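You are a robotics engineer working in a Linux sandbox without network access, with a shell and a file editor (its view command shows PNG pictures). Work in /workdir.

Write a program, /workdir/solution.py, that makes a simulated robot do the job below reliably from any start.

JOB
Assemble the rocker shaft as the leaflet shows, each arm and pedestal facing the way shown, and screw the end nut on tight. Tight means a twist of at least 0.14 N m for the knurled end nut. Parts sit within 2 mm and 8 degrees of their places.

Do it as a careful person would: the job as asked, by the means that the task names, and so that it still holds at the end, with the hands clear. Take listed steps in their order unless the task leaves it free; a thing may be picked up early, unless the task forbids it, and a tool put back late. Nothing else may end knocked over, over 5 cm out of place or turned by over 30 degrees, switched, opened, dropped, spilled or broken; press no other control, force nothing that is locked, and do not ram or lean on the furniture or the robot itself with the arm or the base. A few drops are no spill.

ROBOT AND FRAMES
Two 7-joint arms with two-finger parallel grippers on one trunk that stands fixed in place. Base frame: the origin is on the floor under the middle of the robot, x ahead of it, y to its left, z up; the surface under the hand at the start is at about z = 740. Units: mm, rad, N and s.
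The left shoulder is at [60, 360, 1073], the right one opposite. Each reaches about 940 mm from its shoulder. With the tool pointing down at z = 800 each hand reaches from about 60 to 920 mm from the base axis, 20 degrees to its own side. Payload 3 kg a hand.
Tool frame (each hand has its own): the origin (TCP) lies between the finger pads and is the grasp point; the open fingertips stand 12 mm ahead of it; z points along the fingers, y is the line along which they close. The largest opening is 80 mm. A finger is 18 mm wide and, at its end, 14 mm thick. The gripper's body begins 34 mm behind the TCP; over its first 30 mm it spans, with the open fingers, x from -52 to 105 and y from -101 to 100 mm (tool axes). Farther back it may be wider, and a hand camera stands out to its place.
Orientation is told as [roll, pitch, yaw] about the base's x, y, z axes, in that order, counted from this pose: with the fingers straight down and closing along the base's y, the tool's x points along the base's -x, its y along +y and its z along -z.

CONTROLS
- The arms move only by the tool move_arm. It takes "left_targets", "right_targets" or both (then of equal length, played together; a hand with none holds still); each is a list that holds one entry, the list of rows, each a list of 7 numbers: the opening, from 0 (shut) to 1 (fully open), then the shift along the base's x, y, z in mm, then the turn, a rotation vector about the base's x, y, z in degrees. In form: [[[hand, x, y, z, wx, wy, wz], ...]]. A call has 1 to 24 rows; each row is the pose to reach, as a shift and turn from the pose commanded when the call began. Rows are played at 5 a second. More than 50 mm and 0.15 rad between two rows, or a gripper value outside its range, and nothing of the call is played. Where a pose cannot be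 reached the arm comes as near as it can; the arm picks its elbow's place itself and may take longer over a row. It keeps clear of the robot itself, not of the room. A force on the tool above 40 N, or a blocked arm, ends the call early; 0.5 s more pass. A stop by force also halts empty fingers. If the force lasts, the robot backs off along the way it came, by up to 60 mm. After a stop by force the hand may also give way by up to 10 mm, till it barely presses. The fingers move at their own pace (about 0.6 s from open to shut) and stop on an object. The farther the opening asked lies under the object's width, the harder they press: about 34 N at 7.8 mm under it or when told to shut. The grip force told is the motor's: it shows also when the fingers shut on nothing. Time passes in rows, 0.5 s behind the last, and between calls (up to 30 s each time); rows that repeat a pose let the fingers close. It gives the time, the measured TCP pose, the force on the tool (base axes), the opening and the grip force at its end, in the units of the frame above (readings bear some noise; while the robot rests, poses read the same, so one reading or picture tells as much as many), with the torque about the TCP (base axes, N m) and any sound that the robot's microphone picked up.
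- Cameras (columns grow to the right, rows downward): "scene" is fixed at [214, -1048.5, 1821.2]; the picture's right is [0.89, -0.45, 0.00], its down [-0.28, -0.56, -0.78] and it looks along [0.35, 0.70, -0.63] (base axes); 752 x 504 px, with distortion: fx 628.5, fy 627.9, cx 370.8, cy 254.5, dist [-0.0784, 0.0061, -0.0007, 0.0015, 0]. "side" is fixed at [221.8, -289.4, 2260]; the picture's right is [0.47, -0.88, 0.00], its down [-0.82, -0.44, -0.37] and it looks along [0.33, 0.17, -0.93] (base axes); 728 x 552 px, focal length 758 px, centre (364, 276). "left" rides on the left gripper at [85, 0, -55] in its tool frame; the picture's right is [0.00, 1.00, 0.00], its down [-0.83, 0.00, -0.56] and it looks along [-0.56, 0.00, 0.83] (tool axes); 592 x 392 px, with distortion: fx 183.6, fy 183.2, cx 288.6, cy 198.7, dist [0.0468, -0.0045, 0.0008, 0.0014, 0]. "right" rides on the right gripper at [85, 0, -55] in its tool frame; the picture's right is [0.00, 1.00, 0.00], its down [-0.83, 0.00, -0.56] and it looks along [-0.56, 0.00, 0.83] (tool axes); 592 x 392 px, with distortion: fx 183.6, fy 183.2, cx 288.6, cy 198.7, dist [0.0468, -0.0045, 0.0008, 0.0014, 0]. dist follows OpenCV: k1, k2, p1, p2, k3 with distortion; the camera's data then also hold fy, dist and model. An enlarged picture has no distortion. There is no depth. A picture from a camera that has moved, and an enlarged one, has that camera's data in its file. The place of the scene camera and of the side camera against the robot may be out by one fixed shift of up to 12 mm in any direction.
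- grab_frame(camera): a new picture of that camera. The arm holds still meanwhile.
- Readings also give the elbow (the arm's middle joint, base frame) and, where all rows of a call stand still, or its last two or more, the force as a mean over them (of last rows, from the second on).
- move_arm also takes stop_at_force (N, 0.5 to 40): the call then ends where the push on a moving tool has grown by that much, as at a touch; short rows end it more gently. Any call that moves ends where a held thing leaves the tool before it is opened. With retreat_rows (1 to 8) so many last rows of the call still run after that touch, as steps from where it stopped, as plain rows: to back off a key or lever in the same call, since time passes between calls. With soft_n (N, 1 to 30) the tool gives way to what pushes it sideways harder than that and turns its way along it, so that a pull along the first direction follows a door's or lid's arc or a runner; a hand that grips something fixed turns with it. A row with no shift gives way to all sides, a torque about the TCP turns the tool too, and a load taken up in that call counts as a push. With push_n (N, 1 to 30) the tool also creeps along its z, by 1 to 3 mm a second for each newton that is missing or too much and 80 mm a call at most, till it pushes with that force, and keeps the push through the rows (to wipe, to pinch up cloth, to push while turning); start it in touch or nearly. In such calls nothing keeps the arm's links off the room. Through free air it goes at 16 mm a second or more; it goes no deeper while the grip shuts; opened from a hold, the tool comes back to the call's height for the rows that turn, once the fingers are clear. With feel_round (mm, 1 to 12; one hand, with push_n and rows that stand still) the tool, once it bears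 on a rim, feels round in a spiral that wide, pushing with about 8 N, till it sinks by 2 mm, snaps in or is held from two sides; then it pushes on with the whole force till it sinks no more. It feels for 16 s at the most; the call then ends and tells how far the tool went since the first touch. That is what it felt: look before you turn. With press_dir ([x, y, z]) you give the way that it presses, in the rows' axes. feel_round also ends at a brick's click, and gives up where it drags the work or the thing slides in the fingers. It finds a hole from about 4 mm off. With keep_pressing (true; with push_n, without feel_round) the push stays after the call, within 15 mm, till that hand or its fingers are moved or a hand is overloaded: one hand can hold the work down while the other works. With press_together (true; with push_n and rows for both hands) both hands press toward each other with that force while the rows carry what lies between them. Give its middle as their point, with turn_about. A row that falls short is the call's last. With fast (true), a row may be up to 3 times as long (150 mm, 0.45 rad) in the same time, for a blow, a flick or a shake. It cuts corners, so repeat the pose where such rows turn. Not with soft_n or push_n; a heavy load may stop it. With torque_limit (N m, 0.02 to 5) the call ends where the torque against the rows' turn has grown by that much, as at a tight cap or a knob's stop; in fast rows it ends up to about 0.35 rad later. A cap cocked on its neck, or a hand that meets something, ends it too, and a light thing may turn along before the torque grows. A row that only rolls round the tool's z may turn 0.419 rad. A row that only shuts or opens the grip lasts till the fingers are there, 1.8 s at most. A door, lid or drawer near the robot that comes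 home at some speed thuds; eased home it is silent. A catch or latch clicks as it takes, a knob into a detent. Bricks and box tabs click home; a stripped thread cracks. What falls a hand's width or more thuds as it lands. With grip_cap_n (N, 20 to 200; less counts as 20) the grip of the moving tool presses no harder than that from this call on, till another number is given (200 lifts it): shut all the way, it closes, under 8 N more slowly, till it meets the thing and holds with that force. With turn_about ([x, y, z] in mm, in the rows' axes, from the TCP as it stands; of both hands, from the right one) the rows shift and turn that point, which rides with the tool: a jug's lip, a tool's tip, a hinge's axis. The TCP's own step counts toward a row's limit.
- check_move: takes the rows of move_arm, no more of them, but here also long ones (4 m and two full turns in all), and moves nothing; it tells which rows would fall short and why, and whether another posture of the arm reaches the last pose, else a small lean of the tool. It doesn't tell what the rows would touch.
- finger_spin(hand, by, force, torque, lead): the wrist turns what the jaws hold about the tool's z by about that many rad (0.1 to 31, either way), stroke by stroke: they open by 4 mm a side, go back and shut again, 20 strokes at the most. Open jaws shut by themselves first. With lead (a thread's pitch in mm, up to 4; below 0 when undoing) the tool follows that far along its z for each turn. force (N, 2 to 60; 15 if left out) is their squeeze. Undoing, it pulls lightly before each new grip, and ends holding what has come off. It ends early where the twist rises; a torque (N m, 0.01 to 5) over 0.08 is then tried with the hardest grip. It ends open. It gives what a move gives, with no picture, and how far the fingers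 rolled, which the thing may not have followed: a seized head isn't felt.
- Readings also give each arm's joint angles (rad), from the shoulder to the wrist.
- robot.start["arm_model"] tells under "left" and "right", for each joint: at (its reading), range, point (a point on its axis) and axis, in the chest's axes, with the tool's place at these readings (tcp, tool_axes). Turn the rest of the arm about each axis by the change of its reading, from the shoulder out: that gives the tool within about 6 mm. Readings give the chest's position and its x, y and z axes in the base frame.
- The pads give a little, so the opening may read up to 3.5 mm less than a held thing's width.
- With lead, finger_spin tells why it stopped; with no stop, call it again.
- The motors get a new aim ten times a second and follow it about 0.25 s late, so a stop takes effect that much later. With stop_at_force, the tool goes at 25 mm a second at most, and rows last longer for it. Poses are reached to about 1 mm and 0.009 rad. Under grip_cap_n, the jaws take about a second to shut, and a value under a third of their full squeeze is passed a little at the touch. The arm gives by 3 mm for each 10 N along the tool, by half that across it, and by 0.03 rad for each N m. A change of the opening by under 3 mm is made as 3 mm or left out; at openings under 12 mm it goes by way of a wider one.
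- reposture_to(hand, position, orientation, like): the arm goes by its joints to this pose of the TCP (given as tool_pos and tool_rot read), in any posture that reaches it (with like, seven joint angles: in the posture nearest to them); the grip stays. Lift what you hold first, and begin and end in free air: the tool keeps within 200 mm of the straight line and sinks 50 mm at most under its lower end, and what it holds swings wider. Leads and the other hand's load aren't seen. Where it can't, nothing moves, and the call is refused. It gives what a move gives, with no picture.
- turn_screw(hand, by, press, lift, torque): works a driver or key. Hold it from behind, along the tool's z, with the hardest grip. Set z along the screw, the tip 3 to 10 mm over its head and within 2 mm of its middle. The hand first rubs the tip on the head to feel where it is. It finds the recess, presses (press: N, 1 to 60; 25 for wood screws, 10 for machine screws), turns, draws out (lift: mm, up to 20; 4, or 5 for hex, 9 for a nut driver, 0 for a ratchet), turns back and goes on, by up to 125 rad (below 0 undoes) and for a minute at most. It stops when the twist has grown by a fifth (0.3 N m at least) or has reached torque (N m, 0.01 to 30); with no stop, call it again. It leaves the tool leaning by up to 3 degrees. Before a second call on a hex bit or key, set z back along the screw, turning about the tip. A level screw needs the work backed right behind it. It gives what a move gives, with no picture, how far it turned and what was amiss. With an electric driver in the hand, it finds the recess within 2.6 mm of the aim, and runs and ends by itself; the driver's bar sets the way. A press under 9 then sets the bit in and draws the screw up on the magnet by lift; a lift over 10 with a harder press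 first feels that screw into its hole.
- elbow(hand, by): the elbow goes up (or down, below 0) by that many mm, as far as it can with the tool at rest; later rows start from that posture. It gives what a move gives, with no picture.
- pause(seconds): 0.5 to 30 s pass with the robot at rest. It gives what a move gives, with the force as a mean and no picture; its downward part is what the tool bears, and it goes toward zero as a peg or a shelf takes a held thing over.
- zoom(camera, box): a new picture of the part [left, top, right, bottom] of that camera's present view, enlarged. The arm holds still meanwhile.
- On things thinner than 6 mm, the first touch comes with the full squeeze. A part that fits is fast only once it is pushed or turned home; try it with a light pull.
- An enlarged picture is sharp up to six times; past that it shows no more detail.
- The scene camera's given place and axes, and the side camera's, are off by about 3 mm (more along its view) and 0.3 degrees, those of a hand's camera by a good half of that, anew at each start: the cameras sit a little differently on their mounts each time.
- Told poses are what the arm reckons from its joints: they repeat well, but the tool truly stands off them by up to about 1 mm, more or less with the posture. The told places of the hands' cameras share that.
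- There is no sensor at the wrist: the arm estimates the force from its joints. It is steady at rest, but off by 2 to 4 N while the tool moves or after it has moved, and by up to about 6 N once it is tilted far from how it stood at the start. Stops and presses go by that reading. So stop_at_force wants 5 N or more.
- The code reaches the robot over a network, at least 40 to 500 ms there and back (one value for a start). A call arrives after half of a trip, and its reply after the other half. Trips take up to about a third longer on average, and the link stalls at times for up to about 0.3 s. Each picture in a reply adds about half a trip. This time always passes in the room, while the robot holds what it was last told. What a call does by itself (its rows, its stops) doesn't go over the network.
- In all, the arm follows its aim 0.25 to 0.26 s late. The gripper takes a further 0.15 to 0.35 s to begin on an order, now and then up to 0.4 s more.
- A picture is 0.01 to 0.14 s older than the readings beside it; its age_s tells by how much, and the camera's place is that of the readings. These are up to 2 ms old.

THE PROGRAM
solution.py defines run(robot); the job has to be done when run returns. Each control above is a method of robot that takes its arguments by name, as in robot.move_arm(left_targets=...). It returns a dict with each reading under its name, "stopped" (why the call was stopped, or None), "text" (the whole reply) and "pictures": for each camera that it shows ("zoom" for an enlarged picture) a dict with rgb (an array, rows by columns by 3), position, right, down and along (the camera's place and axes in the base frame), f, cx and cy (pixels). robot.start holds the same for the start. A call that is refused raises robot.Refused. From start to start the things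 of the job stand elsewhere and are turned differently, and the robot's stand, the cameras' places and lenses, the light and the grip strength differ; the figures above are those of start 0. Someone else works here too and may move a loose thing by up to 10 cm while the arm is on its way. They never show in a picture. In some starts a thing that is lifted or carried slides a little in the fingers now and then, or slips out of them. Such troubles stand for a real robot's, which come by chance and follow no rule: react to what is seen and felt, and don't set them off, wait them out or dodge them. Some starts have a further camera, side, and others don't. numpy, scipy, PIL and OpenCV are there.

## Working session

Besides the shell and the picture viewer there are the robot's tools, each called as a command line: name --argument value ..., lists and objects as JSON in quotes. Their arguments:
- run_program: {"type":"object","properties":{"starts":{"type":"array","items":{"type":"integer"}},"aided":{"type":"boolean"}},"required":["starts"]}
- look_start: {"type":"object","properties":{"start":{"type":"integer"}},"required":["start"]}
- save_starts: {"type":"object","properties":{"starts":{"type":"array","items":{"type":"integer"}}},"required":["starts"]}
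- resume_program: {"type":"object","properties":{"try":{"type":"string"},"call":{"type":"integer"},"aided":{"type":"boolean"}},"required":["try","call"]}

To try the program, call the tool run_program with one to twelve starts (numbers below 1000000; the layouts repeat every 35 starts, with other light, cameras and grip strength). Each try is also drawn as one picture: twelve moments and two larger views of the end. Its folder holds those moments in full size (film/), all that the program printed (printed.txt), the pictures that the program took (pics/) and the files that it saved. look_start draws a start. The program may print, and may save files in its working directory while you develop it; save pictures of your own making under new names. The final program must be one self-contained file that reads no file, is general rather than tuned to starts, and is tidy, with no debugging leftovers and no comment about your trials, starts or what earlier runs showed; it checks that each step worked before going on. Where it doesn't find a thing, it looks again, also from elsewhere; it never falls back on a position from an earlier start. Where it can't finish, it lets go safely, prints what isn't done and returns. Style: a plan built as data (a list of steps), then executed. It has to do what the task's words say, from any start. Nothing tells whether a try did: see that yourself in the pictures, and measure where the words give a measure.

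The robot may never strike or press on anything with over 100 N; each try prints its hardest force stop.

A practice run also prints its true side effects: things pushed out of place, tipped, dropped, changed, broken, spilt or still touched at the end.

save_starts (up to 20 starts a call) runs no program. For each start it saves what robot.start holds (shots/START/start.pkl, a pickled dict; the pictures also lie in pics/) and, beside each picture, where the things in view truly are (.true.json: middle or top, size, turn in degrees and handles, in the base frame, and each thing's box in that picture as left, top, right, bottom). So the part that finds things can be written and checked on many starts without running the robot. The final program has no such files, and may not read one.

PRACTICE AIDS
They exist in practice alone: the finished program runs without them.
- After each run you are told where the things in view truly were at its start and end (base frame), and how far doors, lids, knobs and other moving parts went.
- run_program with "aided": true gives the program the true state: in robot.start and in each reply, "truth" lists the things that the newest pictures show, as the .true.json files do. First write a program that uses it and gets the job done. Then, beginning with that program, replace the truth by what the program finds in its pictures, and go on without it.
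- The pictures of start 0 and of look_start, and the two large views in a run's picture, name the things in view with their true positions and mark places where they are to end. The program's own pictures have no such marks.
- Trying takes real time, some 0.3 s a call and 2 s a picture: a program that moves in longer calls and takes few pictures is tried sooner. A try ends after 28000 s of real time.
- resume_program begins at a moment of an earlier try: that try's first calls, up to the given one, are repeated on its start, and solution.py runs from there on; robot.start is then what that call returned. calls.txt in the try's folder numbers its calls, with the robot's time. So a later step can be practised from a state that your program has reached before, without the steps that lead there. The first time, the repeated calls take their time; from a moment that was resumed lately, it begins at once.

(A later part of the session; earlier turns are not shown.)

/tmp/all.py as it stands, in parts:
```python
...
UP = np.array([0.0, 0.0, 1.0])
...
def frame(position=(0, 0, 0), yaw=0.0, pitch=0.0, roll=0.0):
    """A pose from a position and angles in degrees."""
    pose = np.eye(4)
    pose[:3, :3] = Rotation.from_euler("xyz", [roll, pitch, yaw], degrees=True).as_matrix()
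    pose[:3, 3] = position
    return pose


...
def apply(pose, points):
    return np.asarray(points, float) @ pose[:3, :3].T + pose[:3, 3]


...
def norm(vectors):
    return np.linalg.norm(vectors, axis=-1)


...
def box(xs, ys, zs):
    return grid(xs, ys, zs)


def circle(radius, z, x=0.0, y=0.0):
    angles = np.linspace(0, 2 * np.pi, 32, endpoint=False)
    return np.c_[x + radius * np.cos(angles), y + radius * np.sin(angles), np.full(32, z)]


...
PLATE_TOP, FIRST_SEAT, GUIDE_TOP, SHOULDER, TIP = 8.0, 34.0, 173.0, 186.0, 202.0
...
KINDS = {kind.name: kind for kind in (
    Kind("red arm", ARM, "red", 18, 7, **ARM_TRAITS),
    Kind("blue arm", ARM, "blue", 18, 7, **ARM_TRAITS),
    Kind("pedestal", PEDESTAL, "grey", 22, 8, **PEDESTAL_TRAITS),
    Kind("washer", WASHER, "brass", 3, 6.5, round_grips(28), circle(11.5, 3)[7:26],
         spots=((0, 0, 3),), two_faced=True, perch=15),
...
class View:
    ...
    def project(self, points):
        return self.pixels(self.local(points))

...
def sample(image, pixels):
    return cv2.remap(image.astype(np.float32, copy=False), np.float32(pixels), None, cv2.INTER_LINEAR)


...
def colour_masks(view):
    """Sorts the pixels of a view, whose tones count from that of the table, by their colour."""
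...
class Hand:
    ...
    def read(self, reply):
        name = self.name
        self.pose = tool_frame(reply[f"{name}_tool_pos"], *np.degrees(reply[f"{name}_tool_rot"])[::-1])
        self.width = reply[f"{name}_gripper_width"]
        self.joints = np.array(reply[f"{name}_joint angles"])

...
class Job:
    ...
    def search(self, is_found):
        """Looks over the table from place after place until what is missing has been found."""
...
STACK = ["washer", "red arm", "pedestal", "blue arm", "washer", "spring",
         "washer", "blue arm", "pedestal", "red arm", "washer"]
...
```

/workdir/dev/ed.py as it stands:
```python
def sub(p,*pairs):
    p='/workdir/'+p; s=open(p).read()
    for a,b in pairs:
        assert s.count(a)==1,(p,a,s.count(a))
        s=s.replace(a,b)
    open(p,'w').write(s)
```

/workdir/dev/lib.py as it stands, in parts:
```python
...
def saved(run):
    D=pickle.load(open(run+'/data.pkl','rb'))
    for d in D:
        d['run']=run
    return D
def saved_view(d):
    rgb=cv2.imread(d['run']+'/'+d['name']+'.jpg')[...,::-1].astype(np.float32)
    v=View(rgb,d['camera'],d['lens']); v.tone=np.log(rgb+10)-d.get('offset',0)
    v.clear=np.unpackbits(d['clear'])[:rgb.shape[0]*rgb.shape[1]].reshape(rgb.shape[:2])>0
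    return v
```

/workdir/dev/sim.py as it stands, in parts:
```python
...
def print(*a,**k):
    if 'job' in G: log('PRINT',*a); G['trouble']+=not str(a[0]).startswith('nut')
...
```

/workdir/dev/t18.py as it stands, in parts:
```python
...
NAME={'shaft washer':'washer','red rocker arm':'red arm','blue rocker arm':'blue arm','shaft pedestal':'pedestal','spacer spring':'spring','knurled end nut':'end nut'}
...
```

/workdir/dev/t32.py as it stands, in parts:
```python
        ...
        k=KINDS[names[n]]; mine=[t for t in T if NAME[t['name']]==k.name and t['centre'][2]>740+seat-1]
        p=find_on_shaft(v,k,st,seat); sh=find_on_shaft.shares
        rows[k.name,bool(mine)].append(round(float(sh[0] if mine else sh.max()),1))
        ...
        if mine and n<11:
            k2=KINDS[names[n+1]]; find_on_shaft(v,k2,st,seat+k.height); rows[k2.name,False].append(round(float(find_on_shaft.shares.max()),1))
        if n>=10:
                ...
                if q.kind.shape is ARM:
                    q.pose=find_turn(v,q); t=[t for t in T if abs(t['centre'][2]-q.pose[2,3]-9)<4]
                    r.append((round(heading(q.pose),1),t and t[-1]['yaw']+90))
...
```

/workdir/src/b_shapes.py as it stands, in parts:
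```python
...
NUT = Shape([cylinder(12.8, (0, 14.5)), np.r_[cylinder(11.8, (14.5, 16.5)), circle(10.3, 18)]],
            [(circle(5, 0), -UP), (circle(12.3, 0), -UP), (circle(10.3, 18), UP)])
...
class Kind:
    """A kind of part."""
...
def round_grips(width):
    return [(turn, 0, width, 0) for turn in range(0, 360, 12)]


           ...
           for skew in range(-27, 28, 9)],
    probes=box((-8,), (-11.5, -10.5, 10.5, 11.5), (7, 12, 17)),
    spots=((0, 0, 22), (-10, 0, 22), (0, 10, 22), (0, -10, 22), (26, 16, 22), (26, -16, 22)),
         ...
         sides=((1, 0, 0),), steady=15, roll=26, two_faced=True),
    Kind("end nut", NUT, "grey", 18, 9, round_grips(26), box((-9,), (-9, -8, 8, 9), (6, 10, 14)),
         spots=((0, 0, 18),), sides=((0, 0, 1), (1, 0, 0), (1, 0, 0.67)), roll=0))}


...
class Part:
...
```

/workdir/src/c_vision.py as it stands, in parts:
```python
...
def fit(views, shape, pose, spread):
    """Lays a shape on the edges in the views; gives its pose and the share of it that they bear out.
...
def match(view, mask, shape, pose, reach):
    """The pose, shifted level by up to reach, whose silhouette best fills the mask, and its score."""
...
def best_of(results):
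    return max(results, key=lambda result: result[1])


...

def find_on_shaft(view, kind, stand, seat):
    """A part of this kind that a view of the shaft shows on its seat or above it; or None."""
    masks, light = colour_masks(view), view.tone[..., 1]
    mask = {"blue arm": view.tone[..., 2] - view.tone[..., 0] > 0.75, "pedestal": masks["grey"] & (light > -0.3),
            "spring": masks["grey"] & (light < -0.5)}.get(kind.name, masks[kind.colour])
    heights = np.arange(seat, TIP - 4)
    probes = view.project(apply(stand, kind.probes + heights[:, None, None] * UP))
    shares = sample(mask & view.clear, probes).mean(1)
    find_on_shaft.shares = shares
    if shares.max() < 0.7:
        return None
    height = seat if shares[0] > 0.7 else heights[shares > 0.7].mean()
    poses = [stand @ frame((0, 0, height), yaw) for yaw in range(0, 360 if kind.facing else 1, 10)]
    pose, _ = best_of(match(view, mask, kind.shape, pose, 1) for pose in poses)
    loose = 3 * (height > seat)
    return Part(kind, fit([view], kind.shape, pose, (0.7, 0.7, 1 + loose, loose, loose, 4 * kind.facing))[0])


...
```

View /tmp/a.png

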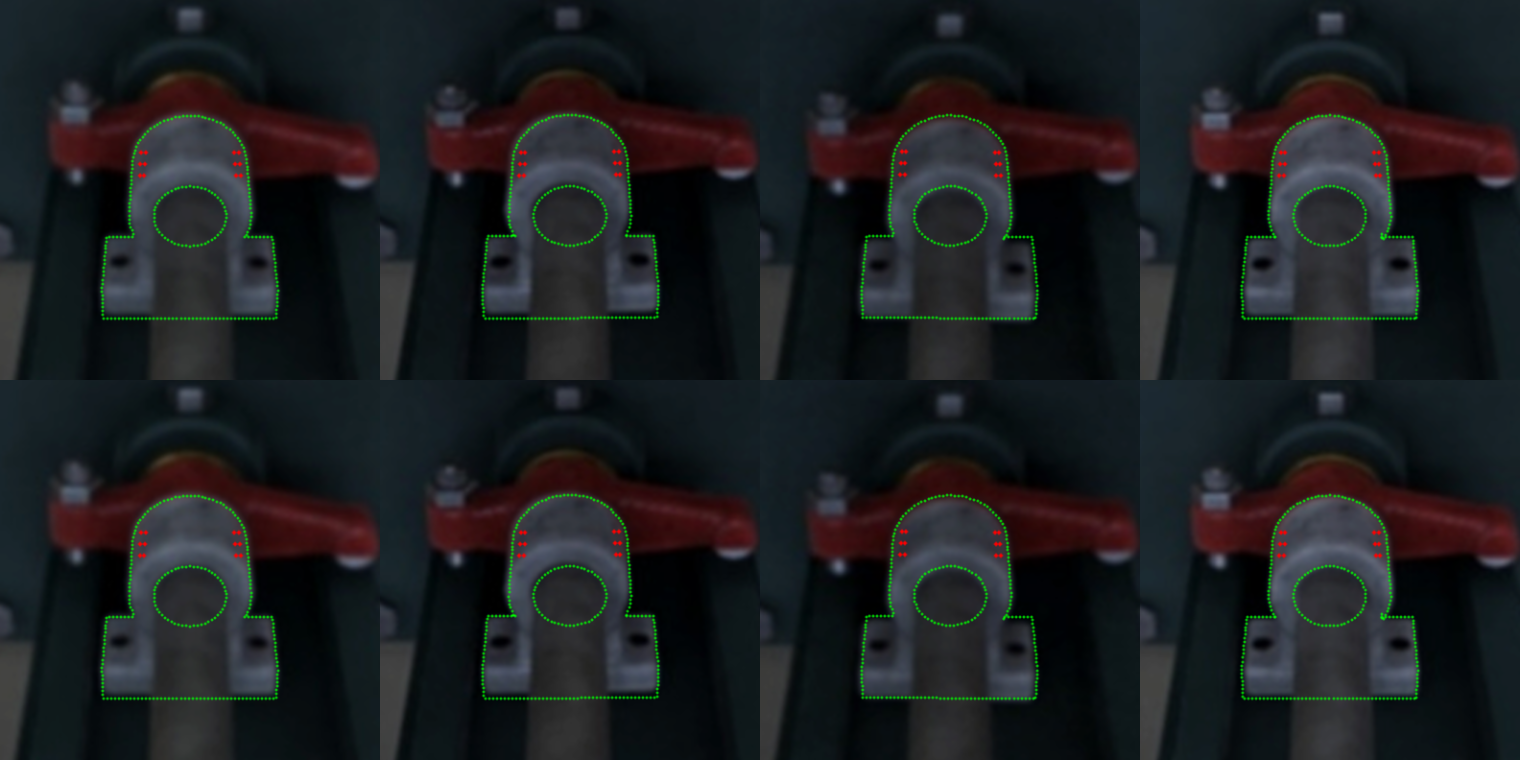

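```bash
cd /workdir/dev && cat > t33.py <<'EOF'
from t18 import *
import collections
rows=collections.defaultdict(list)
for run in sorted(glob.glob('../runs/01[67]_*')):
    if not os.path.exists(run+'/data.pkl'): continue
    D=[d for d in saved(run) if d['name'][5:]=='stand'][2:]
    for d in D:
        n=len(d['stack'])
        if n not in (1,2,7,8,10,11): continue
        v=saved_view(d); st=d['stand']; names=STACK+['end nut']; seat=FIRST_SEAT+sum(KINDS[k].height for k,p in d['stack'])
        T=[t for t in d['truth'] if t['name'] in NAME and norm(np.array(t['centre'][:2])-st[:2,3])<15 and t['centre'][2]<942]
        k=KINDS[names[n]]; mine=[t for t in T if NAME[t['name']]==k.name and abs(t['centre'][2]-740-seat-k.height/2)<3]
        if not mine: continue
        m=colour_masks(v)['grey']; light=v.tone[...,1]
        present=n in (2,8,11)
        if not present: seat+=k.height; k=KINDS[names[n+1]]
        hs=np.arange(seat,TIP-4) if not present else np.array([seat])
        pr=v.project(apply(st,k.probes+hs[:,None,None]*UP))
        rows[k.name,n].append([round(float(sample(m&(light>th)&v.clear,pr).mean(1).max()),1) for th in (-0.3,-0.5,-0.7,-0.9,-9)])
for k,r in sorted(rows.items()): r=np.array(r); print(k,len(r),r.min(0),np.median(r,0),r.max(0))
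EOF
python3 t33.py
```

```text
('end nut', 10) 6 [0.  0.1 0.1 0.2 0.2] [0.  0.3 0.3 0.3 0.3] [0.3 0.3 0.3 0.4 0.4]
('end nut', 11) 6 [0.  0.  0.  0.  0.6] [0.   0.   0.   0.1  0.75] [0.  0.  0.  0.2 0.9]
('pedestal', 1) 8 [0.1 0.2 0.2 0.2 0.2] [0.1 0.2 0.2 0.2 0.2] [0.2 0.3 0.3 0.3 0.3]
('pedestal', 2) 8 [0.1 0.1 0.1 0.1 0.1] [0.35 0.4  0.4  0.4  0.4 ] [0.5 0.5 0.5 0.5 0.5]
('pedestal', 7) 6 [0.2 0.3 0.3 0.3 0.3] [0.3  0.3  0.35 0.35 0.4 ] [0.3 0.4 0.4 0.4 0.5]
('pedestal', 8) 5 [1. 1. 1. 1. 1.] [1. 1. 1. 1. 1.] [1. 1. 1. 1. 1.]
```

```bash
cd /workdir/dev && cat > t33.py <<'EOF'
from t18 import *
import collections
rows=collections.defaultdict(list); tones=collections.defaultdict(list)
PR={'pedestal':[np.r_[box((23,28),(-19,19),(22,)), circle(11.2,22)[6:27:2]], circle(11.2,22)[7:26], KINDS['pedestal'].probes],
    'end nut':[KINDS['end nut'].probes, box((-12,),(-4,0,4),(4,8,12)), circle(7,18)[6:27]]}
for run in sorted(glob.glob('../runs/01[67]_*')):
    if not os.path.exists(run+'/data.pkl'): continue
    D=[d for d in saved(run) if d['name'][5:]=='stand'][2:]
    for d in D:
        n=len(d['stack'])
        if n not in (1,2,7,8,10,11): continue
        v=saved_view(d); st=d['stand']; names=STACK+['end nut']; seat=FIRST_SEAT+sum(KINDS[k].height for k,p in d['stack'])
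        T=[t for t in d['truth'] if t['name'] in NAME and norm(np.array(t['centre'][:2])-st[:2,3])<15 and t['centre'][2]<942]
        k=KINDS[names[n]]; mine=[t for t in T if NAME[t['name']]==k.name and abs(t['centre'][2]-740-seat-k.height/2)<3]
        if not mine: continue
        m=colour_masks(v)['grey']; light=v.tone[...,1]
        present=n in (2,8,11)
        if not present: seat+=k.height; k=KINDS[names[n+1]]
        r=[];t=[]
        for P_ in PR[k.name]:
            for hs in (np.array([seat]),np.arange(165,TIP-4)):
                pr=v.project(apply(st,P_+hs[:,None,None]*UP))
                r.append(round(float(sample(m&v.clear,pr).mean(1).max()),1))
            t+=list(np.median(sample(v.tone,v.project(apply(st,P_+seat*UP))[None])[0],0))
        rows[k.name,n].append(r); tones[k.name,n].append(t)
for k,r in sorted(rows.items()): r=np.array(r); print(k,len(r),r.min(0),r.max(0),np.median(tones[k],0).round(2))
EOF
python3 t33.py
```

```text
('end nut', 10) 6 [0.  0.2 0.7 0.8 0.3 0.5] [0.  0.4 0.8 0.9 0.4 0.6] [-0.11 -0.24 -0.66 -0.3  -0.24 -0.17 -0.4  -0.4  -0.43]
('end nut', 11) 6 [0.6 1.  0.8 1.  1.  1. ] [0.9 1.  1.  1.  1.  1. ] [-1.05 -1.09 -0.95 -1.1  -1.08 -0.94 -0.69 -0.61 -0.34]
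('pedestal', 1) 8 [0.  0.4 0.  0.4 0.  0.1] [0.1 0.6 0.1 0.5 0.2 0.3] [-1.63 -1.29 -1.18 -1.01 -1.28 -1.14 -0.15 -0.44 -0.27]
('pedestal', 2) 8 [1.  0.3 1.  0.4 0.1 0. ] [1.  0.7 1.  0.5 0.5 0.3] [-0.08 -0.    0.14 -0.08  0.01  0.15 -0.12 -0.16 -0.07]
('pedestal', 7) 6 [0.1 0.3 0.2 0.4 0.3 0.1] [0.2 0.7 0.3 0.5 0.5 0.3] [-1.26 -0.9  -0.79 -1.32 -0.97 -0.84 -1.01 -0.65 -0.12]
('pedestal', 8) 5 [1.  0.5 1.  0.7 1.  1. ] [1.  0.7 1.  0.8 1.  1. ] [ 0.07  0.16  0.32  0.07  0.14  0.31 -0.12 -0.07  0.1 ]
```

```bash
cd /workdir/dev && cat > /tmp/p2.py <<'EOF'
import sys; sys.path.insert(0,'/workdir/dev')
from ed import sub
sub('src/b_shapes.py',
('probes=box((-8,), (-11.5, -10.5, 10.5, 11.5), (7, 12, 17)),','probes=circle(11.2, 22)[7:26],'),
('''    Kind("end nut", NUT, "grey", 18, 9, round_grips(26), box((-9,), (-9, -8, 8, 9), (6, 10, 14)),
''','''    Kind("end nut", NUT, "grey", 18, 9, round_grips(26),
         np.r_[box((-9,), (-9, -8, 8, 9), (6, 10, 14)), circle(7, 18)[6:27:2]],
'''))
s=open('/workdir/src/c_vision.py').read()
i=s.index('def find_on_shaft')
s=s[:i]+'''def mask_on_shaft(view, kind):
    """The pixels that have the colour which this kind of part shows before the dark guide."""
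    masks, light = colour_masks(view), view.tone[..., 1]
    return {"blue arm": view.tone[..., 2] - view.tone[..., 0] > 0.75,
            "pedestal": masks["grey"] & (light > -0.4),
            "spring": masks["grey"] & (light < -0.5)}.get(kind.name, masks[kind.colour])


def find_turn(view, kind, pose, yaws, spread):
    """The pose of a part on the shaft, turned by about one of the yaws."""
    mask = mask_on_shaft(view, kind)
    pose, _ = best_of(match(view, mask, kind.shape, pose @ frame(yaw=yaw), 1) for yaw in yaws)
    return fit([view], kind.shape, pose, spread)[0]


def find_on_shaft(view, kind, stand, seat):
    """A part of this kind that a view of the shaft shows on its seat or above it; or None."""
    heights = np.arange(seat, TIP)
    probes = view.project(apply(stand, kind.probes + heights[:, None, None] * UP))
    shown = sample(mask_on_shaft(view, kind) & view.clear, probes).mean(1) > 0.7
    if not shown.any():
        return None
    height, loose = (seat, 0) if shown[0] else (heights[shown].mean(), 3)
    return Part(kind, find_turn(view, kind, stand @ frame((0, 0, height)), range(0, 360 if kind.facing else 1, 10),
                                (0.7, 0.7, 1 + loose, loose, loose, 4 * kind.facing)))
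'''
open('/workdir/src/c_vision.py','w').write(s)
s=open('/workdir/dev/t32.py').read()
s=s.replace("p=find_on_shaft(v,k,st,seat); sh=find_on_shaft.shares","p=find_on_shaft(v,k,st,seat); sh=shares(v,k,st,seat)")
s=s.replace("find_on_shaft(v,k2,st,seat+k.height); rows[k2.name,False].append(round(float(find_on_shaft.shares.max()),1))","rows[k2.name,False].append(round(float(shares(v,k2,st,seat+k.height).max()),1))")
s=s.replace("q.pose=find_turn(v,q)","q.pose=find_turn(v,q.kind,q.pose,range(-16,17,2),(0.5,0.5,0.3,0,0,1.5))")
s=s.replace("rows=coll","""def shares(view,kind,stand,seat):
    heights=np.arange(seat,TIP); return sample(mask_on_shaft(view,kind)&view.clear,view.project(apply(stand,kind.probes+heights[:,None,None]*UP))).mean(1)
rows=coll""")
open('/workdir/dev/t32.py','w').write(s)
EOF
python3 /tmp/p2.py; python3 t32.py '017_*'
```

```text
106 v019_stand blue arm [769.0, -73.0, 826.0] -11.0 0 (array([769.3, -79.1, 816.9]), -11, 0)
106 v043_stand [(-1.1, -3.0), (5.3, 5.0), (-10.1, -11.0), (13.2, 12.0)]
106 v046_stand [(-2.1, -3.0), (5.4, 5.0), (-10.2, -11.0), (16.9, 12.0)]
109 v040_stand pedestal [679.0, 19.0, 929.0] -7.0 11 (array([671.3,  20. , 918.5]), -8, 10)
109 v046_stand [(0.8, -1.0), (-0.1, -1.0), (1.0, 0.0), (2.0, 1.0)]
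109 v049_stand [(0.7, -1.0), (0.2, -1.0), (2.0, 0.0), (0.9, 1.0)]
111 v046_stand [(4.7, 3.0), (1.1, 0.0), (1.3, 0.0), (3.8, 3.0)]
111 v049_stand [(4.2, 3.0), (1.0, 0.0), (1.1, 0.0), (3.3, 3.0)]
112 v037_stand [(0.9, -1.0), (0.6, 0.0), (3.1, 2.0), (1.2, 0.0)]
112 v040_stand [(0.4, -1.0), (0.5, 0.0), (3.1, 2.0), (1.0, 0.0)]
113 v029_stand blue arm [667.0, 126.0, 826.0] 9.0 0 (array([670.5, 119.5, 816.8]), 10, 0)
113 v047_stand blue arm [672.0, 126.0, 918.0] -33.0 4 (array([672.5, 120.2, 906.1]), -31, 5)
114 v048_stand [(-0.5, -2.0), (-0.6, -1.0), (-4.3, -5.0), (4.1, 1.0)]
114 v051_stand [(-0.4, -2.0), (-0.1, -1.0), (-4.5, -5.0), (1.3, 1.0)]
115 v013_stand red arm [719.0, -24.0, 786.0] -9.0 0 (array([720.3, -29.3, 778.1]), -9, 0)
116 v041_stand [(1.9, 0.0), (3.8, 3.0), (-0.3, -2.0), (1.8, 1.0)]
116 v044_stand [(1.5, 0.0), (3.4, 3.0), (-1.2, -2.0), (1.0, 1.0)]
('blue arm', False) [0.0, 0.0, 0.0, 0.0, 0.0, 0.0, 0.0, 0.0, 0.0, 0.0, 0.0, 0.0, 0.0, 0.0]
('blue arm', True) [0.0, 0.9, 1.0, 1.0, 1.0, 1.0, 1.0, 1.0, 1.0, 1.0, 1.0, 1.0, 1.0, 1.0]
('end nut', False) [0.2, 0.3, 0.3, 0.3, 0.3, 0.3]
('end nut', True) [0.8, 0.8, 0.9, 0.9, 0.9, 1.0]
('pedestal', False) [0.4, 0.4, 0.4, 0.4, 0.4, 0.4, 0.4, 0.4, 0.4, 0.4, 0.4, 0.4, 0.4, 0.4]
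('pedestal', True) [0.0, 1.0, 1.0, 1.0, 1.0, 1.0, 1.0, 1.0, 1.0, 1.0, 1.0, 1.0, 1.0, 1.0]
('red arm', False) [0.0, 0.0, 0.0, 0.0, 0.0, 0.0, 0.0, 0.0, 0.0, 0.0, 0.0, 0.0, 0.0, 0.0]
('red arm', True) [0.9, 1.0, 1.0, 1.0, 1.0, 1.0, 1.0, 1.0, 1.0, 1.0, 1.0, 1.0, 1.0, 1.0]
('spring', False) [0.0, 0.0, 0.1, 0.1, 0.1, 0.2, 0.2, 0.2, 0.2]
('spring', True) [1.0, 1.0, 1.0, 1.0, 1.0, 1.0, 1.0]
('washer', False) [0.0, 0.0, 0.0, 0.0, 0.0, 0.0, 0.0, 0.0, 0.0, 0.0, 0.0, 0.0, 0.0, 0.0]
('washer', True) [1.0, 1.0, 1.0, 1.0, 1.0, 1.0, 1.0, 1.0, 1.0, 1.0, 1.0, 1.0, 1.0, 1.0]
```

```bash
cd /workdir && python3 - <<'EOF'
import re,glob,collections,numpy as np
R=collections.defaultdict(list)
for f in sorted(glob.glob('runs/01[67]_*/log.txt')):
    kind=None;first=False
    for l in open(f):
        m=re.search(r'TAKE (.*?) (left|right) \(.*?\|(.*?)\)',l)
        if m: kind=m.group(1); ang=m.group(3); first=True
        m=re.search(r'load \S+ \[(.*?)\] \[(.*?)\] share (\S+)',l)
        if m and first:
            first=False; v=[float(x) for x in (m.group(1)+' '+m.group(2)).split()]+[float(m.group(3))]
            R[kind].append(v)
            if abs(v[4])>2.5 or abs(v[2])>2.5 or abs(v[0])>2.3 or abs(v[5])>2.5 or v[6]<0.6: print(f[5:17],kind,ang,v)
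np.set_printoptions(precision=2,suppress=True)
for k,v in R.items(): v=np.array(v); print(k,len(v),'med',np.median(v,0),'mad',1.48*np.median(abs(v-np.median(v,0)),0))
EOF
```

```text
017_start106 pedestal -65,-18,-0 [0.0, 0.0, 0.5, 0.0, 3.9, -0.1, 0.97]
017_start109 spring -0,10,0 [-0.0, 0.1, 0.9, 0.0, -7.3, 0.4, 0.89]
017_start111 spring 24,10,0 [0.2, 0.1, 1.8, 0.0, -7.3, 0.4, 0.91]
017_start112 spring -0,0,0 [-0.9, 0.2, 0.7, 0.0, -2.9, 0.1, 0.83]
017_start113 spring 0,0,0 [-1.6, -0.0, 1.5, 0.1, 4.3, -0.2, 0.78]
017_start115 blue arm -73,0,0 [1.0, -0.1, -0.3, 0.0, -0.7, 2.7, 0.84]
017_start115 spring 0,10,0 [-0.2, 0.1, 0.6, 0.1, -8.0, 0.2, 0.89]
017_start116 spring -0,0,0 [-2.1, 0.1, 1.8, -0.1, 4.7, -0.1, 0.85]
washer 29 med [-0.5   0.   -0.2   0.   -0.1   0.    0.97] mad [0.3  0.   0.44 0.   0.3  0.   0.  ]
red arm 17 med [ 0.4   0.   -0.6   0.1  -0.9   0.3   0.88] mad [0.59 0.15 0.3  0.15 0.3  0.44 0.03]
pedestal 14 med [-1.15  0.    0.45  0.05  0.05 -0.3   0.94] mad [0.22 0.   0.3  0.07 0.22 0.52 0.02]
blue arm 14 med [ 0.45  0.   -0.65  0.1  -0.65  0.6   0.87] mad [0.44 0.07 0.52 0.   0.07 0.67 0.03]
spring 8 med [-0.5   0.1   1.05  0.   -1.4   0.15  0.84] mad [0.89 0.   0.67 0.07 8.58 0.37 0.08]
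end nut 6 med [-0.8   0.    0.05 -0.1  -1.6   0.05  0.94] mad [0.22 0.   0.44 0.   0.3  0.07 0.01]
```

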